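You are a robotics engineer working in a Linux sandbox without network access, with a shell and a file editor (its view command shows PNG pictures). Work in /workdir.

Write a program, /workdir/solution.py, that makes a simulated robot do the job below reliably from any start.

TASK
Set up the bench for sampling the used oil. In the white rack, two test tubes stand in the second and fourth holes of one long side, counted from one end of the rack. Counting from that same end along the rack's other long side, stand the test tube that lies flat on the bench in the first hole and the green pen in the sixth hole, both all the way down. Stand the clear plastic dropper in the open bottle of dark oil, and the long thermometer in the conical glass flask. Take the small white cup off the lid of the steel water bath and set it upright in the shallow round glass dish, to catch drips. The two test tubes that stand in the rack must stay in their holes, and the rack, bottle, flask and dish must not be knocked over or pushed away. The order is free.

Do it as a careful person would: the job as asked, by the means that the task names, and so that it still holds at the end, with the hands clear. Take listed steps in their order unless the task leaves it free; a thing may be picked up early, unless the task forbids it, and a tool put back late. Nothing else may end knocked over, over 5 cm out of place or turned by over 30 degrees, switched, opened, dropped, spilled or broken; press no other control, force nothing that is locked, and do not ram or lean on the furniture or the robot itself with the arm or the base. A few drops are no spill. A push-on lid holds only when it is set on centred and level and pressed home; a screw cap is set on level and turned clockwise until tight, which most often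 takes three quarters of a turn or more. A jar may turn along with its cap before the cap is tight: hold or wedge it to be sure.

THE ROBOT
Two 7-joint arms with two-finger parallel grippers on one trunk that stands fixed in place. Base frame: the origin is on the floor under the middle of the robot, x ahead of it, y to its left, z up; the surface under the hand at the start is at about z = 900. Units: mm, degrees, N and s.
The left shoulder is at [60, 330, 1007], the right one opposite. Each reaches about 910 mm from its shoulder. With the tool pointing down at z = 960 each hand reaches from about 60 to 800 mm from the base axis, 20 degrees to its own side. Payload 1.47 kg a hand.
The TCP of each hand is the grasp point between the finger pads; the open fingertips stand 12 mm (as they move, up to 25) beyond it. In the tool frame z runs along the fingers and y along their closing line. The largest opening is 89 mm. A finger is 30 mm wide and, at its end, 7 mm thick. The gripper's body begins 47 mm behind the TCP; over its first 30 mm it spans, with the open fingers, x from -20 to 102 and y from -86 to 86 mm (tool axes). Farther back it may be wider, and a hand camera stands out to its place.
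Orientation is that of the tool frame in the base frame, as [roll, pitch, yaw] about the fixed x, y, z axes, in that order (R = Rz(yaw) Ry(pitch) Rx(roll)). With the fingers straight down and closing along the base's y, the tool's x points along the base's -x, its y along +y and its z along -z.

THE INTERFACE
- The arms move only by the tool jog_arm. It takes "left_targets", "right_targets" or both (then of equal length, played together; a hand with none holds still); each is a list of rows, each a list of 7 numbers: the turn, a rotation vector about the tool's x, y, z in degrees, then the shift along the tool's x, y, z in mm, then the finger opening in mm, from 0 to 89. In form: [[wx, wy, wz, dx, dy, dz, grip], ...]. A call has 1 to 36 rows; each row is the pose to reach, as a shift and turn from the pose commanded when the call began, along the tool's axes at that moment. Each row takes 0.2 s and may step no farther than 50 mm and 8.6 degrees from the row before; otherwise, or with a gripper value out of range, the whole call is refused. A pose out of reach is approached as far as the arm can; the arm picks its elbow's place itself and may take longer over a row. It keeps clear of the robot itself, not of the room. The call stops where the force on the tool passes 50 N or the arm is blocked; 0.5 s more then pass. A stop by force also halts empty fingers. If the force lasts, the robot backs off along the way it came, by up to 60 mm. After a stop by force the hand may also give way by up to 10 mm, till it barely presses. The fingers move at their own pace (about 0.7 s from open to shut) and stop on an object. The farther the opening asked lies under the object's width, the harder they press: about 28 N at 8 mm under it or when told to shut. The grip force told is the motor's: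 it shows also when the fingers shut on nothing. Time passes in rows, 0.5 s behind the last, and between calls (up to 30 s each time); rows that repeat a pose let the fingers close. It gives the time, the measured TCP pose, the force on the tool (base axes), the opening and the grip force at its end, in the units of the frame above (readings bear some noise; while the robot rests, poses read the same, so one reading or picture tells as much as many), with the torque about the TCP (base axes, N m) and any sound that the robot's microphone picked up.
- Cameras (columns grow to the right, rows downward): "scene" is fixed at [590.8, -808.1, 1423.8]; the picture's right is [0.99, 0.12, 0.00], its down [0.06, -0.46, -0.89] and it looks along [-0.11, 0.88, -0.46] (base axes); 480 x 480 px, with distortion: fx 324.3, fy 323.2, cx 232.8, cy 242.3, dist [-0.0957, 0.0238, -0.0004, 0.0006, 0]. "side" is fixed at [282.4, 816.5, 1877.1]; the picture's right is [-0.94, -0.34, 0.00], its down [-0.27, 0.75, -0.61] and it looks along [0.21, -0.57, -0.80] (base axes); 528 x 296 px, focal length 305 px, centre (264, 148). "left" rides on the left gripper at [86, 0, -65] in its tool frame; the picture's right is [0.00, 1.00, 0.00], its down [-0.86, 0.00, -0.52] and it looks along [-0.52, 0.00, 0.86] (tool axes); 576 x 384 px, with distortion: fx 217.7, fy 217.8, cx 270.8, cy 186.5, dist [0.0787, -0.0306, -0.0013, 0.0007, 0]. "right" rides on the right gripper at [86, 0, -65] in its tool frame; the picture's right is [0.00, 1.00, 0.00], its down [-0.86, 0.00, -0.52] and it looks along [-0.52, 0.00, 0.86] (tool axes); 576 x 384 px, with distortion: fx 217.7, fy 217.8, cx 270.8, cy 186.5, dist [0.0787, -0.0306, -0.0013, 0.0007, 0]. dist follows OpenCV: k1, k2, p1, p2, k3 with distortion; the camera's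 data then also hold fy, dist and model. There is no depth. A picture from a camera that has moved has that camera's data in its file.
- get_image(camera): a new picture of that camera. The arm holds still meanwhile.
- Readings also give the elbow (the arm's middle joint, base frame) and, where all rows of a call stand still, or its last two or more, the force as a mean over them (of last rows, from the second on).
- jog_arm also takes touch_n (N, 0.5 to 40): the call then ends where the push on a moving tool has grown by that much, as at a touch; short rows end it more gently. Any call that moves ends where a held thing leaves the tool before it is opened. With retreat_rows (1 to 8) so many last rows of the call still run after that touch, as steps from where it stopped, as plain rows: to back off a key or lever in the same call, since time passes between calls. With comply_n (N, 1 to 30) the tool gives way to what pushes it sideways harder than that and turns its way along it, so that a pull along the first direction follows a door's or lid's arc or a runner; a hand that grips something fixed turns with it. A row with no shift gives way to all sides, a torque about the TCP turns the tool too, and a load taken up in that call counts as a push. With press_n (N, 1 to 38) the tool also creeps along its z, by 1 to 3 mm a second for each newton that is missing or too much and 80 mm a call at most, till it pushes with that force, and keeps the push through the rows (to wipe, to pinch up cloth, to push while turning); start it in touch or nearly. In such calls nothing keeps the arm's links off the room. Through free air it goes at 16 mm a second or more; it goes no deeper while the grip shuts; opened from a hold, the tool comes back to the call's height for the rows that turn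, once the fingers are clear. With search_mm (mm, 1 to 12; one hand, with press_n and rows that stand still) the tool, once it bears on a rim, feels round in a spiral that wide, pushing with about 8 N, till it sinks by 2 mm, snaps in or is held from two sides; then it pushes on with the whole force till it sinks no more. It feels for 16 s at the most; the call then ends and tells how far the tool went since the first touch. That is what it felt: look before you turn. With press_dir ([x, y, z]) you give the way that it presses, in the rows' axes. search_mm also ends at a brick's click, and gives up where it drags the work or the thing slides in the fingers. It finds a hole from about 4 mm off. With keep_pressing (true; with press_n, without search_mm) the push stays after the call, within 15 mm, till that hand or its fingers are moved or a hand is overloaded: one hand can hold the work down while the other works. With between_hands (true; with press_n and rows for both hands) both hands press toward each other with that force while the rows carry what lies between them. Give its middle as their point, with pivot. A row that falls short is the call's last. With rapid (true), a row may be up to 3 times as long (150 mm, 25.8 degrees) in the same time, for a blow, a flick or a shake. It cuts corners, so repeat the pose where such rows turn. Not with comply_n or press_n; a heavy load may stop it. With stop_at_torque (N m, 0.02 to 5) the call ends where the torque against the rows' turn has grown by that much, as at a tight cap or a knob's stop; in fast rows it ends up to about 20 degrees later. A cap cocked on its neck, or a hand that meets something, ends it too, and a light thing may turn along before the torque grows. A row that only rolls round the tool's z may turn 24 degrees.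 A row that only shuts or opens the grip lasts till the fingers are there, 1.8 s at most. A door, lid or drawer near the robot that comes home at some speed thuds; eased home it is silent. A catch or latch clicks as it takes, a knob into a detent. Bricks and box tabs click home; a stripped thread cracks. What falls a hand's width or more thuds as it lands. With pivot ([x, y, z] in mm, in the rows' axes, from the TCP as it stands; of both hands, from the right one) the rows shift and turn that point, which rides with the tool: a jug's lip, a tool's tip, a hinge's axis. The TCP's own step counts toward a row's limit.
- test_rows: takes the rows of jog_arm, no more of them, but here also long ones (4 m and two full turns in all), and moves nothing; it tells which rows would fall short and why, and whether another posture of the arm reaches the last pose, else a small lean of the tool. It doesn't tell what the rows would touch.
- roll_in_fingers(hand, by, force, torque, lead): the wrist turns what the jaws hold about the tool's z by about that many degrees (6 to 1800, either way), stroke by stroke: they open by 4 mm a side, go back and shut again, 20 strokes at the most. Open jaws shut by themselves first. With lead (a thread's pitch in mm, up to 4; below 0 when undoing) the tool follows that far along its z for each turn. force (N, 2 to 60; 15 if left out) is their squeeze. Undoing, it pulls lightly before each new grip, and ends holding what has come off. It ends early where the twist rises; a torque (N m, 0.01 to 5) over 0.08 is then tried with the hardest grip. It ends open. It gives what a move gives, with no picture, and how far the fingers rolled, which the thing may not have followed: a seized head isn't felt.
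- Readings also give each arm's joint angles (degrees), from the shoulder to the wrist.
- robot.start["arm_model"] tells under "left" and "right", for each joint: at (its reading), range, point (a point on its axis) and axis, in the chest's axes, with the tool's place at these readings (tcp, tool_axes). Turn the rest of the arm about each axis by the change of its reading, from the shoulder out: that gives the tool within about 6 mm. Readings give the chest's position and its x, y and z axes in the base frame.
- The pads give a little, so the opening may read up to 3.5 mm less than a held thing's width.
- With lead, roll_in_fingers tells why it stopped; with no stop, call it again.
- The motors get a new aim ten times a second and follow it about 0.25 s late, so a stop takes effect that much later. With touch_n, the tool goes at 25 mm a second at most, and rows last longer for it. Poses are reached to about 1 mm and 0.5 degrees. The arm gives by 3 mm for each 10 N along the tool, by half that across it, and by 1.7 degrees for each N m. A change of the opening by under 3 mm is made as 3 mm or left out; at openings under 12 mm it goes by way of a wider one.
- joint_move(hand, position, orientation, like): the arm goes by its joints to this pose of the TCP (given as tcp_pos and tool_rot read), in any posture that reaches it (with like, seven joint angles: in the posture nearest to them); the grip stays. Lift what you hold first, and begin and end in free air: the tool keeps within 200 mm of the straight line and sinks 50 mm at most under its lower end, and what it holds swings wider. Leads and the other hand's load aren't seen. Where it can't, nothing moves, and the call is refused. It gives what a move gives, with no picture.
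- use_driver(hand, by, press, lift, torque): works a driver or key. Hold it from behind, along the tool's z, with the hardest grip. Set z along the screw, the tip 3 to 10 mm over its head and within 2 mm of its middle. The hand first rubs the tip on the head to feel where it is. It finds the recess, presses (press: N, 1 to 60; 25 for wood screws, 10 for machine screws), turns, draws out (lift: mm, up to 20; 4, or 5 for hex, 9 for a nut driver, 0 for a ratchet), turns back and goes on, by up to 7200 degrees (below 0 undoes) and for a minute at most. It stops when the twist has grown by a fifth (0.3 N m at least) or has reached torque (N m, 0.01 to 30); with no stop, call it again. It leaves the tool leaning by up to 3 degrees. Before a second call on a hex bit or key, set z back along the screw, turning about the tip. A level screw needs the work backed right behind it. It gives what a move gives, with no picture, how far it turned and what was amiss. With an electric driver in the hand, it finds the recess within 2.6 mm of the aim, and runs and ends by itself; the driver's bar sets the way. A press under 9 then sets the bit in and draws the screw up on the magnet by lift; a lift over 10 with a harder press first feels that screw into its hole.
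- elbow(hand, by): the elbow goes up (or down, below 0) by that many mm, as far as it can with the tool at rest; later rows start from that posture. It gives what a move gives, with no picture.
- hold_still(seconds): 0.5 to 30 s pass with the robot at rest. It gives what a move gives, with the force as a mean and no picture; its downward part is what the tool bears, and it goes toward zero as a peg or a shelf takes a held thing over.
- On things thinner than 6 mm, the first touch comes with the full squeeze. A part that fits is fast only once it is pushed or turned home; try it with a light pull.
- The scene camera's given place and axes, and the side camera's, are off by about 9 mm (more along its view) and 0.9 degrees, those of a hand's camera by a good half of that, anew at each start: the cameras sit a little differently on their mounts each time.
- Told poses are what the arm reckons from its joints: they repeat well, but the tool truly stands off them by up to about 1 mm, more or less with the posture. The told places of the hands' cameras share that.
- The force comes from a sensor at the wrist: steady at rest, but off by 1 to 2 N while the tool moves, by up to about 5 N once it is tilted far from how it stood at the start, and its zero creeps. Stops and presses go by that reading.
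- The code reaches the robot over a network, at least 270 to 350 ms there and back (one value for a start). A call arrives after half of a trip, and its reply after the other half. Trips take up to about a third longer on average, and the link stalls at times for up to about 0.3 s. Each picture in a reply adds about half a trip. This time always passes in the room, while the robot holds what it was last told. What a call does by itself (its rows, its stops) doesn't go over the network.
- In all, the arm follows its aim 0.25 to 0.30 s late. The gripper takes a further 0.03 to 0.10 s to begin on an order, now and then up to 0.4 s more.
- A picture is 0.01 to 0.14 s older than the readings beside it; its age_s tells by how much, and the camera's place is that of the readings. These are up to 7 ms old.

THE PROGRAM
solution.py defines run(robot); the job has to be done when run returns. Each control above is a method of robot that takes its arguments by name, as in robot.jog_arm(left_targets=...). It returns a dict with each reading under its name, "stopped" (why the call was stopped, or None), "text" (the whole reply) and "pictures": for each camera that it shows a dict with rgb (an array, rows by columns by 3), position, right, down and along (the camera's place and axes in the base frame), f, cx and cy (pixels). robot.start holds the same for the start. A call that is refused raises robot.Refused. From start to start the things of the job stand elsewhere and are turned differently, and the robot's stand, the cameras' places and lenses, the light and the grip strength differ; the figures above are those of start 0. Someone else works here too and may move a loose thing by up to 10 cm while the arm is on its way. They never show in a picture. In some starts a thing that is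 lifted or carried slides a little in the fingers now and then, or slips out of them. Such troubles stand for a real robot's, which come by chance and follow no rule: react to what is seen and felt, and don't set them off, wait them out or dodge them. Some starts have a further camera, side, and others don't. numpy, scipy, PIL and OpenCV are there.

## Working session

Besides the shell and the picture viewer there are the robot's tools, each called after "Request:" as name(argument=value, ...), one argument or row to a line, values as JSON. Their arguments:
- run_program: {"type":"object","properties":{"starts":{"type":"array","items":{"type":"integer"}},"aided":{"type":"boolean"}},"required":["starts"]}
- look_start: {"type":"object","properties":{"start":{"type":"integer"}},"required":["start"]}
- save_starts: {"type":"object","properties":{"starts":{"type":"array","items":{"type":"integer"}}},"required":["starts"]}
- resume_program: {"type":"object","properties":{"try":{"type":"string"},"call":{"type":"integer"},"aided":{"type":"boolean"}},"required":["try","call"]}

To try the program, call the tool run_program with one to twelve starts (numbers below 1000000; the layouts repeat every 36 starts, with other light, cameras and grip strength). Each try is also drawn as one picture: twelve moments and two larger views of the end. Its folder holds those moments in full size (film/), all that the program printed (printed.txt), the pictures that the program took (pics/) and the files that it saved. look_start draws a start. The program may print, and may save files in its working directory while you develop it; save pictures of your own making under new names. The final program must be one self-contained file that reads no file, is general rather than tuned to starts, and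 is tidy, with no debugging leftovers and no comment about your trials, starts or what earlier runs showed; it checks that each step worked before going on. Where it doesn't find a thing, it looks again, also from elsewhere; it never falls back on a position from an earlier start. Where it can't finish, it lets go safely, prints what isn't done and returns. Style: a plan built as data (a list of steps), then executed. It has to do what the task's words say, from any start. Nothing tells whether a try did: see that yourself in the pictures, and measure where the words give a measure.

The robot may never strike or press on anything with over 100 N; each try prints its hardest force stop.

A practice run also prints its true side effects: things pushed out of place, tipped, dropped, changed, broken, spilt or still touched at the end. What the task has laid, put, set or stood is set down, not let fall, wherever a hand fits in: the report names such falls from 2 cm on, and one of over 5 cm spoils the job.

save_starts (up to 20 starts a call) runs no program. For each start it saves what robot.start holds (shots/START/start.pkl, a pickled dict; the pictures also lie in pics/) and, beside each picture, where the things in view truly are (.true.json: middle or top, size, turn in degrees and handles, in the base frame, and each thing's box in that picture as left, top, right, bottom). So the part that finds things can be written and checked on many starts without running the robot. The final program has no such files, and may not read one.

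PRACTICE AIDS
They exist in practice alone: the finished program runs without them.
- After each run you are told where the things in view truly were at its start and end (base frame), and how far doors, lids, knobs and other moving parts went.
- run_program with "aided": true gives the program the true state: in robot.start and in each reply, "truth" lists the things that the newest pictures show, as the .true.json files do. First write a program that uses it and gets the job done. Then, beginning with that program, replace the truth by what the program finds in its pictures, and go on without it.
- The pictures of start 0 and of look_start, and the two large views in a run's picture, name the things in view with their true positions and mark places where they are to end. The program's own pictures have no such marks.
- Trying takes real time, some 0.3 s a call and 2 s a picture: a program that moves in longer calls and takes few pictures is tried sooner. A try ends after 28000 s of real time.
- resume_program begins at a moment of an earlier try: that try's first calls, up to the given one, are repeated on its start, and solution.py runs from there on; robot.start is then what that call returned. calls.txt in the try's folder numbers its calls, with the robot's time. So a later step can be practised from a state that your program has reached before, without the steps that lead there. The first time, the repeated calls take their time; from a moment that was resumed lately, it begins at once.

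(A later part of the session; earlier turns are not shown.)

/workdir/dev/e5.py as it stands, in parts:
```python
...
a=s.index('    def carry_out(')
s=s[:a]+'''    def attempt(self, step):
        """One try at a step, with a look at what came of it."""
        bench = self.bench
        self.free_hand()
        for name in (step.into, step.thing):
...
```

Request:
run_program(
  starts=[484,485,486,487,488,489,490,491,492,493],
)

```text
start 484: the program ran to its end; ended at 601 s after 310 calls; force stops 0; side effects: none; picture: runs/022_start484/film.png
truly, at the start (base frame, mm): pen middle [598.0, 313.0, 905.0], turned -116.0 degrees; rk top [783.0, 496.0, 904.0], turned -56.0 degrees; dropper middle [499.0, 239.0, 907.0], turned -66.0 degrees; used engine oil bottle middle [754.0, 250.0, 966.0], turned 107.0 degrees; lab thermometer middle [377.0, 180.0, 905.0], turned 151.0 degrees; conical flask middle [796.0, 385.0, 972.0], turned 48.0 degrees; test tube middle [487.0, 562.0, 908.0], turned 137.0 degrees; rk top [698.0, 620.0, 904.0], turned -56.0 degrees; small white cup middle [-11.0, 887.0, 1198.0], turned -45.0 degrees; petri dish middle [240.0, 442.0, 907.0], turned 66.0 degrees; test tube middle [737.0, 615.0, 979.0], turned 178.0 degrees; test tube middle [771.0, 565.0, 979.0], turned 178.0 degrees; warming bath return hose middle [277.0, 745.0, 1283.0]; steel bath lid middle [109.0, 760.0, 1207.0], turned -45.0 degrees; warming bath cord middle [583.0, 749.0, 1148.0]
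truly, at the end (base frame, mm): pen middle [776.0, 497.0, 969.0], turned -5.0 degrees; rk top [783.0, 496.0, 904.0], turned -56.0 degrees; dropper middle [750.0, 250.0, 981.0], turned 31.0 degrees; used engine oil bottle middle [754.0, 250.0, 966.0], turned 107.0 degrees; lab thermometer middle [786.0, 380.0, 1053.0], turned -152.0 degrees; conical flask middle [796.0, 385.0, 972.0], turned 48.0 degrees; test tube middle [692.0, 620.0, 979.0], turned -177.0 degrees; rk top [698.0, 621.0, 904.0], turned -56.0 degrees; small white cup middle [238.0, 440.0, 915.0], turned -16.0 degrees; petri dish middle [240.0, 442.0, 907.0], turned 66.0 degrees; test tube middle [737.0, 615.0, 979.0], turned 178.0 degrees; test tube middle [771.0, 565.0, 979.0], turned 178.0 degrees; warming bath return hose middle [277.0, 745.0, 1283.0]; steel bath lid middle [109.0, 760.0, 1207.0], turned -45.0 degrees
truly, parts that move: warming bath switch turns from -10 (shut) to 10 (open) degrees: 10 at the start, 10 to 10 on the way, 10 at the end; warming bath socket flap turns from 0 (shut) to 115 (open) degrees: 28.3 at the start, 28.3 to 28.3 on the way, 28.3 at the end; spare socket flap turns from 0 (shut) to 115 (open) degrees: -0 at the start, -0 to -0 on the way, -0 at the end; warming bath temperature knob turns from 0 (shut) to 270 (open) degrees: 98 at the start, 98 to 98 on the way, 98 at the end; centrifuge lid turns from 0 (shut) to 100 (open) degrees: -0 at the start, -0 to -0 on the way, -0 at the end; centrifuge speed knob turns from 0 (shut) to 270 (open) degrees: 0 at the start, 0 to 0 on the way, 0 at the end; rotameter valve turns from 0 (shut) to 270 (open) degrees: 0 at the start, 0 to 0 on the way, 0 at the end; air pump knob turns from 0 (shut) to 270 (open) degrees: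 0 at the start, 0 to 0 on the way, 0 at the end

start 485: the program ran to its end; ended at 600 s after 298 calls; force stops 0; side effects: none; picture: runs/022_start485/film.png
truly, at the start (base frame, mm): pen middle [669.0, -340.0, 905.0], turned -62.0 degrees; rk top [709.0, -164.0, 904.0], turned -110.0 degrees; dropper middle [636.0, -181.0, 907.0], turned -98.0 degrees; used engine oil bottle middle [546.0, -355.0, 966.0], turned -54.0 degrees; lab thermometer middle [458.0, -157.0, 905.0], turned 116.0 degrees; conical flask middle [889.0, -210.0, 972.0], turned 15.0 degrees; test tube middle [494.0, 94.0, 908.0], turned 180.0 degrees; rk top [761.0, -23.0, 904.0], turned -110.0 degrees; small white cup middle [620.0, 635.0, 1198.0], turned -90.0 degrees; petri dish middle [596.0, 159.0, 907.0], turned 89.0 degrees; test tube middle [779.0, -58.0, 979.0], turned 124.0 degrees; test tube middle [758.0, -115.0, 979.0], turned 124.0 degrees
truly, at the end (base frame, mm): pen middle [704.0, -156.0, 974.0], turned -66.0 degrees; rk top [709.0, -164.0, 904.0], turned -110.0 degrees; dropper middle [546.0, -352.0, 981.0], turned -83.0 degrees; used engine oil bottle middle [546.0, -355.0, 966.0], turned -54.0 degrees; lab thermometer middle [900.0, -212.0, 1053.0], turned -5.0 degrees; conical flask middle [889.0, -210.0, 972.0], turned 15.0 degrees; test tube middle [757.0, -19.0, 979.0], turned 119.0 degrees; rk top [761.0, -23.0, 904.0], turned -110.0 degrees; small white cup middle [595.0, 156.0, 915.0], turned -121.0 degrees; petri dish middle [596.0, 159.0, 907.0], turned 89.0 degrees; test tube middle [779.0, -58.0, 979.0], turned 124.0 degrees; test tube middle [758.0, -115.0, 979.0], turned 124.0 degrees
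truly, parts that move: warming bath switch turns from -10 (shut) to 10 (open) degrees: 10 at the start, 10 to 10 on the way, 10 at the end; warming bath temperature knob turns from 0 (shut) to 270 (open) degrees: 98 at the start, 98 to 98 on the way, 98 at the end; rotameter valve turns from 0 (shut) to 270 (open) degrees: 0 at the start, 0 to 0 on the way, 0 at the end; air pump knob turns from 0 (shut) to 270 (open) degrees: 0 at the start, 0 to 0 on the way, 0 at the end; centrifuge speed knob turns from 0 (shut) to 270 (open) degrees: 0 at the start, 0 to 0 on the way, 0 at the end; centrifuge lid turns from 0 (shut) to 100 (open) degrees: -0 at the start, -0 to -0 on the way, -0 at the end; centrifuge power button slides from 0 (shut) to 2 (open) mm: -0 at the start, -0 to -0 on the way, -0 at the end; warming bath socket flap turns from 0 (shut) to 115 (open) degrees: 28.3 at the start, 28.3 to 28.3 on the way, 28.3 at the end

start 486: the program ran to its end; ended at 662 s after 343 calls; force stops 0; side effects: none; picture: runs/022_start486/film.png
truly, at the start (base frame, mm): pen middle [535.0, -335.0, 905.0], turned 90.0 degrees; rk top [616.0, -156.0, 904.0], turned -133.0 degrees; dropper middle [456.0, -398.0, 907.0], turned -110.0 degrees; used engine oil bottle middle [591.0, -384.0, 966.0], turned -103.0 degrees; lab thermometer middle [490.0, 24.0, 905.0], turned -105.0 degrees; conical flask middle [859.0, -235.0, 972.0], turned -106.0 degrees; test tube middle [396.0, -5.0, 908.0], turned -107.0 degrees; rk top [719.0, -46.0, 904.0], turned -133.0 degrees; small white cup middle [620.0, 635.0, 1198.0], turned -90.0 degrees; petri dish middle [417.0, 321.0, 907.0], turned -105.0 degrees; test tube middle [722.0, -85.0, 979.0],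 turned 101.0 degrees; test tube middle [681.0, -129.0, 979.0], turned 101.0 degrees
truly, at the end (base frame, mm): pen middle [607.0, -155.0, 974.0], turned -15.0 degrees; rk top [616.0, -156.0, 904.0], turned -133.0 degrees; dropper middle [588.0, -385.0, 981.0], turned 32.0 degrees; used engine oil bottle middle [591.0, -384.0, 966.0], turned -103.0 degrees; lab thermometer middle [850.0, -240.0, 1054.0], turned -156.0 degrees; conical flask middle [859.0, -235.0, 972.0], turned -106.0 degrees; test tube middle [720.0, -44.0, 979.0], turned -18.0 degrees; rk top [719.0, -46.0, 904.0], turned -133.0 degrees; small white cup middle [416.0, 321.0, 915.0], turned -75.0 degrees; petri dish middle [417.0, 321.0, 907.0], turned -105.0 degrees; test tube middle [722.0, -85.0, 979.0], turned 101.0 degrees; test tube middle [681.0, -129.0, 979.0], turned 101.0 degrees
truly, parts that move: warming bath switch turns from -10 (shut) to 10 (open) degrees: 10 at the start, 10 to 10 on the way, 10 at the end; warming bath temperature knob turns from 0 (shut) to 270 (open) degrees: 98 at the start, 98 to 98 on the way, 98 at the end; rotameter valve turns from 0 (shut) to 270 (open) degrees: 0 at the start, 0 to 0 on the way, 0 at the end; air pump knob turns from 0 (shut) to 270 (open) degrees: 0 at the start, 0 to 0 on the way, 0 at the end; centrifuge speed knob turns from 0 (shut) to 270 (open) degrees: 0 at the start, 0 to 0 on the way, 0 at the end; centrifuge lid turns from 0 (shut) to 100 (open) degrees: -0 at the start, -0 to -0 on the way, -0 at the end; centrifuge power button slides from 0 (shut) to 2 (open) mm: -0 at the start, -0 to -0 on the way, -0 at the end; warming bath socket flap turns from 0 (shut) to 115 (open) degrees: 28.3 at the start, 28.3 to 28.3 on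 the way, 28.3 at the end

start 487: the program ran to its end; ended at 633 s after 331 calls; force stops 0; side effects: none; picture: runs/022_start487/film.png
truly, at the start (base frame, mm): pen middle [514.0, -99.0, 905.0], turned 16.0 degrees; rk top [725.0, -226.0, 904.0], turned -97.0 degrees; dropper middle [515.0, -226.0, 907.0], turned 11.0 degrees; used engine oil bottle middle [624.0, -355.0, 966.0], turned -163.0 degrees; lab thermometer middle [410.0, -103.0, 905.0], turned -93.0 degrees; conical flask middle [757.0, -412.0, 972.0], turned 37.0 degrees; test tube middle [696.0, 75.0, 908.0], turned -96.0 degrees; rk top [743.0, -76.0, 904.0], turned -97.0 degrees; small white cup middle [620.0, 585.0, 1198.0], turned -90.0 degrees; petri dish middle [449.0, 203.0, 907.0], turned -98.0 degrees; test tube middle [769.0, -106.0, 979.0], turned 137.0 degrees; test tube middle [761.0, -166.0, 979.0], turned 137.0 degrees; warming bath return hose middle [723.0, 280.0, 1283.0]; steel bath lid middle [615.0, 410.0, 1207.0], turned -90.0 degrees
truly, at the end (base frame, mm): pen middle [718.0, -221.0, 974.0], turned -51.0 degrees; rk top [725.0, -227.0, 904.0], turned -97.0 degrees; dropper middle [620.0, -354.0, 981.0], turned 1.0 degrees; used engine oil bottle middle [624.0, -355.0, 966.0], turned -163.0 degrees; lab thermometer middle [754.0, -422.0, 1054.0], turned -94.0 degrees; conical flask middle [757.0, -412.0, 972.0], turned 37.0 degrees; test tube middle [745.0, -75.0, 979.0], turned 45.0 degrees; rk top [743.0, -78.0, 904.0], turned -97.0 degrees; small white cup middle [447.0, 201.0, 915.0], turned -24.0 degrees; petri dish middle [449.0, 203.0, 907.0], turned -98.0 degrees; test tube middle [769.0, -108.0, 979.0], turned 137.0 degrees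; test tube middle [761.0, -167.0, 979.0], turned 137.0 degrees
truly, parts that move: warming bath socket flap turns from 0 (shut) to 115 (open) degrees: 28.3 at the start, 28.3 to 28.3 on the way, 28.3 at the end; rotameter valve turns from 0 (shut) to 270 (open) degrees: 0 at the start, 0 to 0 on the way, 0 at the end; air pump knob turns from 0 (shut) to 270 (open) degrees: 0 at the start, 0 to 0 on the way, 0 at the end; centrifuge speed knob turns from 0 (shut) to 270 (open) degrees: 0 at the start, 0 to 0 on the way, 0 at the end; centrifuge lid turns from 0 (shut) to 100 (open) degrees: -0 at the start, -0 to -0 on the way, -0 at the end; centrifuge power button slides from 0 (shut) to 2 (open) mm: -0 at the start, -0 to -0 on the way, -0 at the end; spare socket flap turns from 0 (shut) to 115 (open) degrees: -0 at the start, -0 to -0 on the way, -0 at the end; warming bath switch turns from -10 (shut) to 10 (open) degrees: 10 at the start, 10 to 10 on the way, 10 at the end

start 488: the program ran to its end; ended at 598 s after 317 calls; force stops 0; side effects: none; picture: runs/022_start488/film.png
truly, at the start (base frame, mm): pen middle [466.0, 2.0, 905.0], turned -97.0 degrees; rk top [732.0, -25.0, 904.0], turned -71.0 degrees; dropper middle [391.0, -209.0, 907.0], turned 107.0 degrees; used engine oil bottle middle [531.0, -160.0, 966.0], turned 177.0 degrees; lab thermometer middle [270.0, 75.0, 905.0], turned -90.0 degrees; conical flask middle [781.0, -174.0, 972.0], turned 96.0 degrees; test tube middle [444.0, 161.0, 908.0], turned 158.0 degrees; rk top [682.0, 117.0, 904.0], turned -71.0 degrees; small white cup middle [469.0, 785.0, 1198.0], turned -90.0 degrees; petri dish middle [266.0, 623.0, 907.0], turned -122.0 degrees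; test tube middle [718.0, 101.0, 979.0], turned 163.0 degrees; test tube middle [738.0, 44.0, 979.0], turned 163.0 degrees; warming bath return hose middle [573.0, 480.0, 1283.0]; centrifuge lid middle [629.0, -430.0, 1076.0], turned to -0.0 degrees (shut 0.0, open 100.0)
truly, at the end (base frame, mm): pen middle [725.0, -24.0, 975.0], turned 23.0 degrees; rk top [732.0, -25.0, 904.0], turned -71.0 degrees; dropper middle [530.0, -158.0, 981.0], turned -87.0 degrees; used engine oil bottle middle [531.0, -160.0, 966.0], turned 177.0 degrees; lab thermometer middle [774.0, -165.0, 1053.0], turned 135.0 degrees; conical flask middle [781.0, -174.0, 972.0], turned 96.0 degrees; test tube middle [680.0, 119.0, 979.0], turned 66.0 degrees; rk top [682.0, 117.0, 904.0], turned -71.0 degrees; small white cup middle [265.0, 622.0, 915.0], turned 149.0 degrees; petri dish middle [266.0, 623.0, 907.0], turned -123.0 degrees; test tube middle [718.0, 101.0, 979.0], turned 163.0 degrees; test tube middle [738.0, 44.0, 979.0], turned 163.0 degrees
truly, parts that move: centrifuge lid turns from 0 (shut) to 100 (open) degrees: -0 at the start, -0 to -0 on the way, -0 at the end; centrifuge speed knob turns from 0 (shut) to 270 (open) degrees: 0 at the start, 0 to 0 on the way, 0 at the end; centrifuge power button slides from 0 (shut) to 2 (open) mm: -0 at the start, -0 to -0 on the way, -0 at the end; warming bath switch turns from -10 (shut) to 10 (open) degrees: 10 at the start, 10 to 10 on the way, 10 at the end; warming bath temperature knob turns from 0 (shut) to 270 (open) degrees: 98 at the start, 98 to 98 on the way, 98 at the end; rotameter valve turns from 0 (shut) to 270 (open) degrees: 0 at the start, 0 to 0 on the way, 0 at the end; air pump knob turns from 0 (shut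) to 270 (open) degrees: 0 at the start, 0 to 0 on the way, 0 at the end; warming bath socket flap turns from 0 (shut) to 115 (open) degrees: 28.3 at the start, 28.3 to 28.3 on the way, 28.3 at the end

start 489: the program ran to its end; ended at 597 s after 307 calls; force stops 0; side effects: none; picture: runs/022_start489/film.png
truly, at the start (base frame, mm): pen middle [745.0, -510.0, 905.0], turned -109.0 degrees; rk top [642.0, -440.0, 904.0], turned -77.0 degrees; dropper middle [577.0, -702.0, 907.0], turned -78.0 degrees; used engine oil bottle middle [502.0, -669.0, 966.0], turned -107.0 degrees; lab thermometer middle [458.0, -441.0, 905.0], turned 101.0 degrees; conical flask middle [895.0, -443.0, 972.0], turned 43.0 degrees; test tube middle [481.0, -205.0, 908.0], turned 108.0 degrees; rk top [609.0, -293.0, 904.0], turned -77.0 degrees; small white cup middle [619.0, 335.0, 1198.0], turned -90.0 degrees; petri dish middle [413.0, 175.0, 907.0], turned -101.0 degrees; test tube middle [643.0, -313.0, 979.0], turned 157.0 degrees; test tube middle [656.0, -372.0, 979.0], turned 157.0 degrees; rotameter valve middle [610.0, 403.0, 1288.0], turned to 0.0 degrees (shut 0.0, open 270.0); steel bath lid middle [615.0, 160.0, 1207.0], turned -90.0 degrees; air pump knob middle [468.0, 503.0, 1004.0], turned to 0.0 degrees (shut 0.0, open 270.0); upper boss thumb screw middle [702.0, 488.0, 1369.0], turned to -0.0 degrees (shut 0.0, open 180.0)
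truly, at the end (base frame, mm): pen middle [634.0, -436.0, 974.0], turned -26.0 degrees; rk top [642.0, -440.0, 904.0], turned -77.0 degrees; dropper middle [499.0, -666.0, 981.0], turned -47.0 degrees; used engine oil bottle middle [502.0, -669.0, 966.0], turned -107.0 degrees; lab thermometer middle [884.0, -444.0, 1054.0], turned -179.0 degrees; conical flask middle [895.0, -443.0, 972.0], turned 43.0 degrees; test tube middle [602.0, -291.0, 979.0], turned 165.0 degrees; rk top [609.0, -293.0, 904.0], turned -77.0 degrees; small white cup middle [411.0, 175.0, 915.0], turned -106.0 degrees; petri dish middle [413.0, 175.0, 907.0], turned -101.0 degrees; test tube middle [643.0, -313.0, 979.0], turned 157.0 degrees; test tube middle [656.0, -372.0, 979.0], turned 157.0 degrees; air pump knob middle [468.0, 503.0, 1004.0], turned to 0.0 degrees (shut 0.0, open 270.0)
truly, parts that move: rotameter valve turns from 0 (shut) to 270 (open) degrees: 0 at the start, 0 to 0 on the way, 0 at the end; air pump knob turns from 0 (shut) to 270 (open) degrees: 0 at the start, 0 to 0 on the way, 0 at the end; upper boss thumb screw turns from 0 (shut) to 180 (open) degrees: -0 at the start, -0 to -0 on the way, -0 at the end; centrifuge speed knob turns from 0 (shut) to 270 (open) degrees: 0 at the start, 0 to 0 on the way, 0 at the end; centrifuge power button slides from 0 (shut) to 2 (open) mm: -0 at the start, -0 to -0 on the way, -0 at the end; centrifuge lid turns from 0 (shut) to 100 (open) degrees: -0 at the start, -0 to -0 on the way, -0 at the end; warming bath switch turns from -10 (shut) to 10 (open) degrees: 10 at the start, 10 to 10 on the way, 10 at the end; warming bath socket flap turns from 0 (shut) to 115 (open) degrees: 28.3 at the start, 28.3 to 28.3 on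 the way, 28.3 at the end

start 490: the program ran to its end; ended at 674 s after 331 calls; force stops 0; side effects: none; picture: runs/022_start490/film.png
truly, at the start (base frame, mm): pen middle [728.0, -44.0, 905.0], turned 173.0 degrees; rk top [771.0, 54.0, 904.0], turned -76.0 degrees; dropper middle [460.0, -171.0, 907.0], turned -145.0 degrees; used engine oil bottle middle [718.0, -131.0, 966.0], turned -18.0 degrees; lab thermometer middle [431.0, 46.0, 905.0], turned 92.0 degrees; conical flask middle [950.0, -232.0, 972.0], turned -108.0 degrees; test tube middle [507.0, 206.0, 908.0], turned 71.0 degrees; rk top [736.0, 200.0, 904.0], turned -76.0 degrees; small white cup middle [620.0, 685.0, 1198.0], turned -90.0 degrees; petri dish middle [436.0, 417.0, 907.0], turned -123.0 degrees; test tube middle [770.0, 181.0, 979.0], turned 158.0 degrees; test tube middle [784.0, 123.0, 979.0], turned 158.0 degrees; warming bath return hose middle [723.0, 380.0, 1283.0]; steel bath lid middle [615.0, 510.0, 1207.0], turned -90.0 degrees
truly, at the end (base frame, mm): pen middle [765.0, 51.0, 975.0], turned 31.0 degrees; rk top [771.0, 54.0, 904.0], turned -76.0 degrees; dropper middle [716.0, -135.0, 981.0], turned 80.0 degrees; used engine oil bottle middle [718.0, -131.0, 966.0], turned -18.0 degrees; lab thermometer middle [939.0, -234.0, 1047.0], turned -173.0 degrees; conical flask middle [950.0, -232.0, 972.0], turned -108.0 degrees; test tube middle [731.0, 199.0, 979.0], turned -171.0 degrees; rk top [736.0, 200.0, 904.0], turned -76.0 degrees; small white cup middle [437.0, 421.0, 915.0], turned 149.0 degrees; petri dish middle [437.0, 417.0, 907.0], turned -123.0 degrees; test tube middle [770.0, 181.0, 979.0], turned 158.0 degrees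; test tube middle [784.0, 123.0, 979.0], turned 158.0 degrees
truly, parts that move: rotameter valve turns from 0 (shut) to 270 (open) degrees: 0 at the start, 0 to 0 on the way, 0 at the end; air pump knob turns from 0 (shut) to 270 (open) degrees: 0 at the start, 0 to 0 on the way, 0 at the end; centrifuge speed knob turns from 0 (shut) to 270 (open) degrees: 0 at the start, 0 to 0 on the way, 0 at the end; centrifuge lid turns from 0 (shut) to 100 (open) degrees: -0 at the start, -0 to -0 on the way, -0 at the end; centrifuge power button slides from 0 (shut) to 2 (open) mm: -0 at the start, -0 to -0 on the way, -0 at the end; warming bath socket flap turns from 0 (shut) to 115 (open) degrees: 28.3 at the start, 28.3 to 28.3 on the way, 28.3 at the end; warming bath switch turns from -10 (shut) to 10 (open) degrees: 10 at the start, 10 to 10 on the way, 10 at the end; centre boss wing screw turns from 0 (shut) to 180 (open) degrees: 0 at the start, 0 to 0 on the way, 0 at the end

start 491: the program ran to its end; ended at 577 s after 287 calls; force stops 0; side effects: none; picture: runs/022_start491/film.png
truly, at the start (base frame, mm): pen middle [389.0, -124.0, 905.0], turned -96.0 degrees; rk top [686.0, -95.0, 904.0], turned -97.0 degrees; dropper middle [584.0, -32.0, 907.0], turned -133.0 degrees; used engine oil bottle middle [643.0, -262.0, 966.0], turned 155.0 degrees; lab thermometer middle [446.0, -56.0, 905.0], turned 92.0 degrees; conical flask middle [935.0, -218.0, 972.0], turned 68.0 degrees; test tube middle [569.0, 129.0, 908.0], turned -41.0 degrees; rk top [705.0, 55.0, 904.0], turned -97.0 degrees; small white cup middle [620.0, 685.0, 1198.0], turned -90.0 degrees; petri dish middle [426.0, 455.0, 907.0], turned 83.0 degrees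; test tube middle [730.0, 24.0, 979.0], turned 137.0 degrees; test tube middle [722.0, -35.0, 979.0], turned 137.0 degrees; warming bath return hose middle [723.0, 380.0, 1283.0]; steel bath lid middle [615.0, 510.0, 1207.0], turned -90.0 degrees
truly, at the end (base frame, mm): pen middle [678.0, -95.0, 975.0], turned 7.0 degrees; rk top [686.0, -94.0, 904.0], turned -97.0 degrees; dropper middle [640.0, -260.0, 981.0], turned -17.0 degrees; used engine oil bottle middle [643.0, -262.0, 966.0], turned 155.0 degrees; lab thermometer middle [925.0, -215.0, 1048.0], turned 170.0 degrees; conical flask middle [935.0, -218.0, 972.0], turned 68.0 degrees; test tube middle [699.0, 53.0, 979.0], turned -146.0 degrees; rk top [705.0, 55.0, 904.0], turned -97.0 degrees; small white cup middle [426.0, 455.0, 915.0], turned 150.0 degrees; petri dish middle [426.0, 455.0, 907.0], turned 83.0 degrees; test tube middle [730.0, 25.0, 979.0], turned 137.0 degrees; test tube middle [722.0, -35.0, 979.0], turned 137.0 degrees
truly, parts that move: rotameter valve turns from 0 (shut) to 270 (open) degrees: 0 at the start, 0 to 0 on the way, 0 at the end; air pump knob turns from 0 (shut) to 270 (open) degrees: 0 at the start, 0 to 0 on the way, 0 at the end; centrifuge speed knob turns from 0 (shut) to 270 (open) degrees: 0 at the start, 0 to 0 on the way, 0 at the end; centrifuge lid turns from 0 (shut) to 100 (open) degrees: -0 at the start, -0 to -0 on the way, -0 at the end; centrifuge power button slides from 0 (shut) to 2 (open) mm: -0 at the start, -0 to -0 on the way, -0 at the end; warming bath socket flap turns from 0 (shut) to 115 (open) degrees: 28.3 at the start, 28.3 to 28.3 on the way, 28.3 at the end; warming bath switch turns from -10 (shut) to 10 (open) degrees: 10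 at the start, 10 to 10 on the way, 10 at the end; centre boss wing screw turns from 0 (shut) to 180 (open) degrees: 0 at the start, 0 to 0 on the way, 0 at the end

start 492: the program ran to its end; ended at 590 s after 314 calls; force stops 0; side effects: none; picture: runs/022_start492/film.png
truly, at the start (base frame, mm): pen middle [451.0, -384.0, 905.0], turned 49.0 degrees; rk top [678.0, -173.0, 904.0], turned -60.0 degrees; dropper middle [430.0, -188.0, 907.0], turned -117.0 degrees; used engine oil bottle middle [629.0, -352.0, 966.0], turned 67.0 degrees; lab thermometer middle [370.0, -124.0, 905.0], turned -90.0 degrees; conical flask middle [873.0, -299.0, 972.0], turned 173.0 degrees; test tube middle [480.0, 46.0, 908.0], turned -159.0 degrees; rk top [602.0, -43.0, 904.0], turned -60.0 degrees; small white cup middle [570.0, 635.0, 1198.0], turned -90.0 degrees; petri dish middle [439.0, 168.0, 907.0], turned -68.0 degrees; test tube middle [641.0, -52.0, 979.0], turned 174.0 degrees; test tube middle [671.0, -104.0, 979.0], turned 174.0 degrees; warming bath return hose middle [673.0, 330.0, 1283.0]; test tube rack middle [654.0, -100.0, 937.0], turned -60.0 degrees; steel bath lid middle [565.0, 460.0, 1207.0], turned -90.0 degrees; warming bath cord middle [892.0, 117.0, 1148.0]
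truly, at the end (base frame, mm): pen middle [685.0, -174.0, 974.0], turned -169.0 degrees; rk top [678.0, -173.0, 904.0], turned -60.0 degrees; dropper middle [625.0, -350.0, 981.0], turned -21.0 degrees; used engine oil bottle middle [629.0, -352.0, 966.0], turned 67.0 degrees; lab thermometer middle [879.0, -308.0, 1054.0], turned -50.0 degrees; conical flask middle [873.0, -299.0, 972.0], turned 173.0 degrees; test tube middle [603.0, -40.0, 979.0], turned 66.0 degrees; rk top [602.0, -43.0, 904.0], turned -60.0 degrees; small white cup middle [436.0, 167.0, 915.0], turned -120.0 degrees; petri dish middle [439.0, 168.0, 907.0], turned -68.0 degrees; test tube middle [641.0, -52.0, 979.0], turned 174.0 degrees; test tube middle [671.0, -104.0, 979.0], turned 174.0 degrees
truly, parts that move: warming bath socket flap turns from 0 (shut) to 115 (open) degrees: 28.3 at the start, 28.3 to 28.3 on the way, 28.3 at the end; centrifuge speed knob turns from 0 (shut) to 270 (open) degrees: 0 at the start, 0 to 0 on the way, 0 at the end; centrifuge lid turns from 0 (shut) to 100 (open) degrees: -0 at the start, -0 to -0 on the way, -0 at the end; centrifuge power button slides from 0 (shut) to 2 (open) mm: -0 at the start, -0 to -0 on the way, -0 at the end; air pump knob turns from 0 (shut) to 270 (open) degrees: 0 at the start, 0 to 0 on the way, 0 at the end; rotameter valve turns from 0 (shut) to 270 (open) degrees: 0 at the start, 0 to 0 on the way, 0 at the end; warming bath switch turns from -10 (shut) to 10 (open) degrees: 10 at the start, 10 to 10 on the way, 10 at the end; centre boss thumb screw turns from 0 (shut) to 180 (open) degrees: -0 at the start, -0 to -0 on the way, -0 at the end

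start 493: the program ran to its end; ended at 590 s after 300 calls; force stops 0; side effects: none; picture: runs/022_start493/film.png
truly, at the start (base frame, mm): pen middle [617.0, -47.0, 905.0], turned -125.0 degrees; rk top [720.0, -86.0, 904.0], turned -167.0 degrees; dropper middle [431.0, -301.0, 907.0], turned -68.0 degrees; used engine oil bottle middle [564.0, -299.0, 966.0], turned 132.0 degrees; lab thermometer middle [416.0, 25.0, 905.0], turned 98.0 degrees; conical flask middle [702.0, -372.0, 972.0], turned 151.0 degrees; test tube middle [637.0, 98.0, 908.0], turned 147.0 degrees; rk top [867.0, -51.0, 904.0], turned -167.0 degrees; small white cup middle [570.0, 585.0, 1198.0], turned -90.0 degrees; petri dish middle [410.0, 346.0, 907.0], turned -90.0 degrees; test tube middle [847.0, -85.0, 979.0], turned 67.0 degrees; test tube middle [789.0, -99.0, 979.0], turned 68.0 degrees; warming bath return hose middle [673.0, 280.0, 1283.0]; steel bath lid middle [565.0, 410.0, 1207.0], turned -90.0 degrees
truly, at the end (base frame, mm): pen middle [713.0, -80.0, 973.0], turned -27.0 degrees; rk top [720.0, -86.0, 904.0], turned -167.0 degrees; dropper middle [562.0, -301.0, 981.0], turned 54.0 degrees; used engine oil bottle middle [564.0, -299.0, 966.0], turned 132.0 degrees; lab thermometer middle [692.0, -366.0, 1053.0], turned 138.0 degrees; conical flask middle [702.0, -372.0, 972.0], turned 151.0 degrees; test tube middle [868.0, -51.0, 979.0], turned 19.0 degrees; rk top [867.0, -51.0, 904.0], turned -167.0 degrees; small white cup middle [408.0, 347.0, 915.0], turned 164.0 degrees; petri dish middle [410.0, 346.0, 907.0], turned -90.0 degrees; test tube middle [847.0, -85.0, 979.0], turned 67.0 degrees; test tube middle [789.0, -99.0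, 979.0], turned 68.0 degrees; air pump knob middle [418.0, 753.0, 1004.0], turned to 0.0 degrees (shut 0.0, open 270.0)
truly, parts that move: rotameter valve turns from 0 (shut) to 270 (open) degrees: 0 at the start, 0 to 0 on the way, 0 at the end; centrifuge speed knob turns from 0 (shut) to 270 (open) degrees: 0 at the start, 0 to 0 on the way, 0 at the end; centrifuge lid turns from 0 (shut) to 100 (open) degrees: -0 at the start, -0 to -0 on the way, -0 at the end; centrifuge power button slides from 0 (shut) to 2 (open) mm: -0 at the start, -0 to -0 on the way, -0 at the end; air pump knob turns from 0 (shut) to 270 (open) degrees: 0 at the start, 0 to 0 on the way, 0 at the end; warming bath socket flap turns from 0 (shut) to 115 (open) degrees: 28.3 at the start, 28.3 to 28.3 on the way, 28.3 at the end; spare socket flap turns from 0 (shut) to 115 (open) degrees: -0 at the start, -0 to -0 on the way, -0 at the end; warming bath switch turns from -10 (shut) to 10 (open) degrees: 10 at the start, 10 to 10 on the way, 10 at the end
```

```bash
cd /workdir; cat runs/022_start*/printed.txt | head; ls runs/022_start484 runs/022_start484/film; ls runs/022_start484/pics | tail -5
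```

```text
runs/022_start484:
calls.txt
film
film.png
pics
printed.txt
solution.py

runs/022_start484/film:
00_0s.png
01_22s.png
02_45s.png
03_70s.png
04_93s.png
05_122s.png
06_202s.png
07_257s.png
08_320s.png
09_395s.png
10_489s.png
11_601s.png
333_left.png
337_left.json
337_left.png
349_left.json
349_left.png
```

View /workdir/runs/022_start489/film.png

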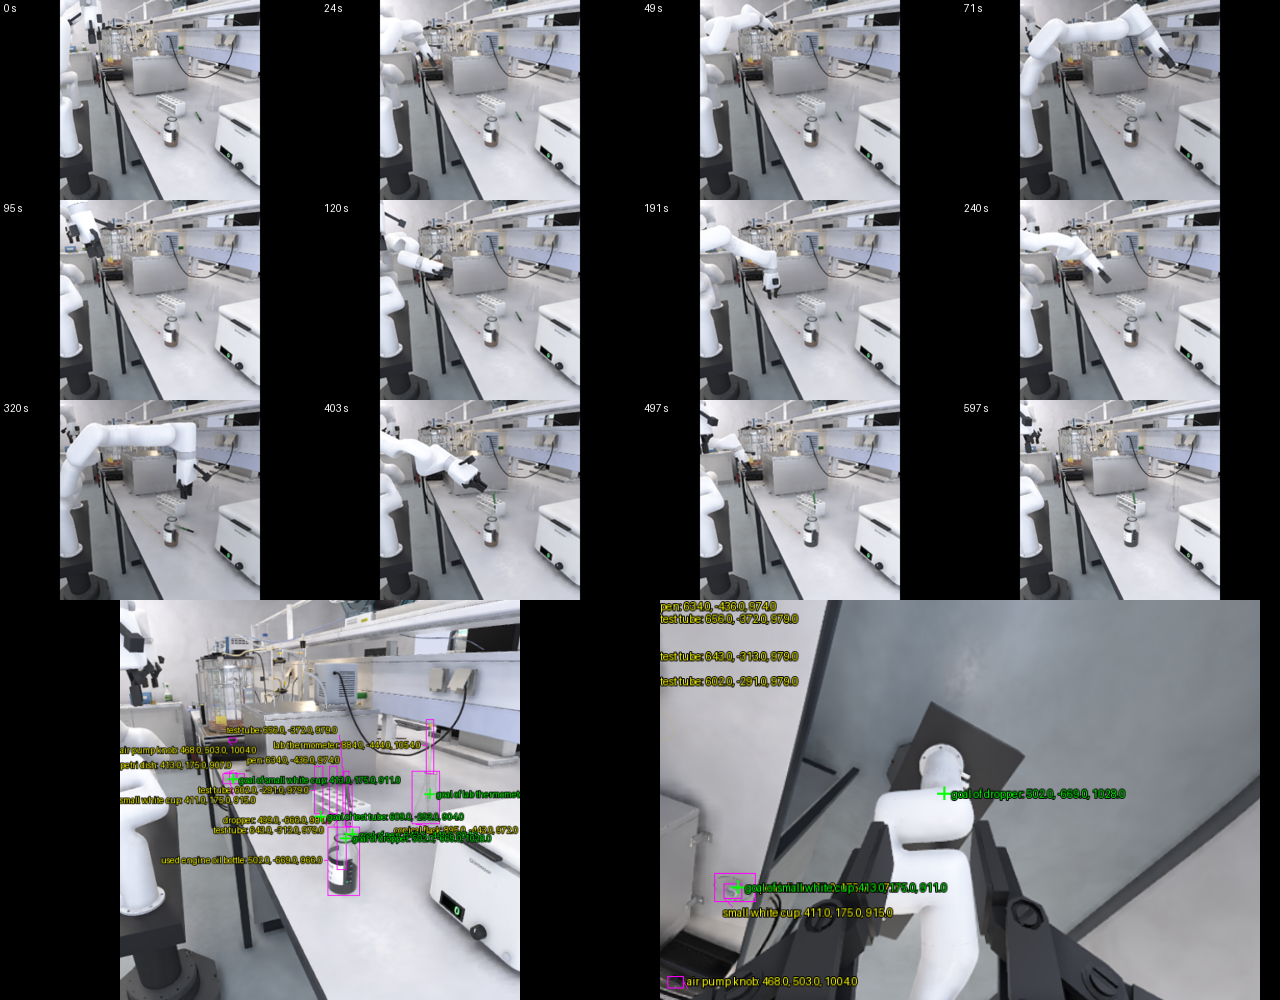

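```bash
cd /workdir; cat > dev/ends.py <<'E'
import cv2,glob,sys,numpy as np
ims=[]
for d in sorted(glob.glob(f'/workdir/runs/{int(sys.argv[1]):03d}_start*')):
    f=sorted(glob.glob(d+'/film/*.png'))[-1];im=cv2.imread(f)[100:420,40:440].copy()
    cv2.putText(im,d.split('start')[-1],(4,18),0,.6,(0,0,255),2);ims.append(im)
while len(ims)%4: ims.append(0*ims[0])
cv2.imwrite('/workdir/dev/a.png',np.vstack([np.hstack(ims[i:i+4]) for i in range(0,len(ims),4)]))
E
python dev/ends.py 22; python - <<'E'
import cv2,glob,numpy as np
fs=sorted(glob.glob('/workdir/runs/022_start489/film/*.png'))
cv2.imwrite('/workdir/dev/b.png',np.hstack([cv2.resize(cv2.imread(fs[i])[200:380,220:340],None,fx=3,fy=3,interpolation=cv2.INTER_CUBIC) for i in (0,9,10,11)]))
E
```

```text
(no output)
```

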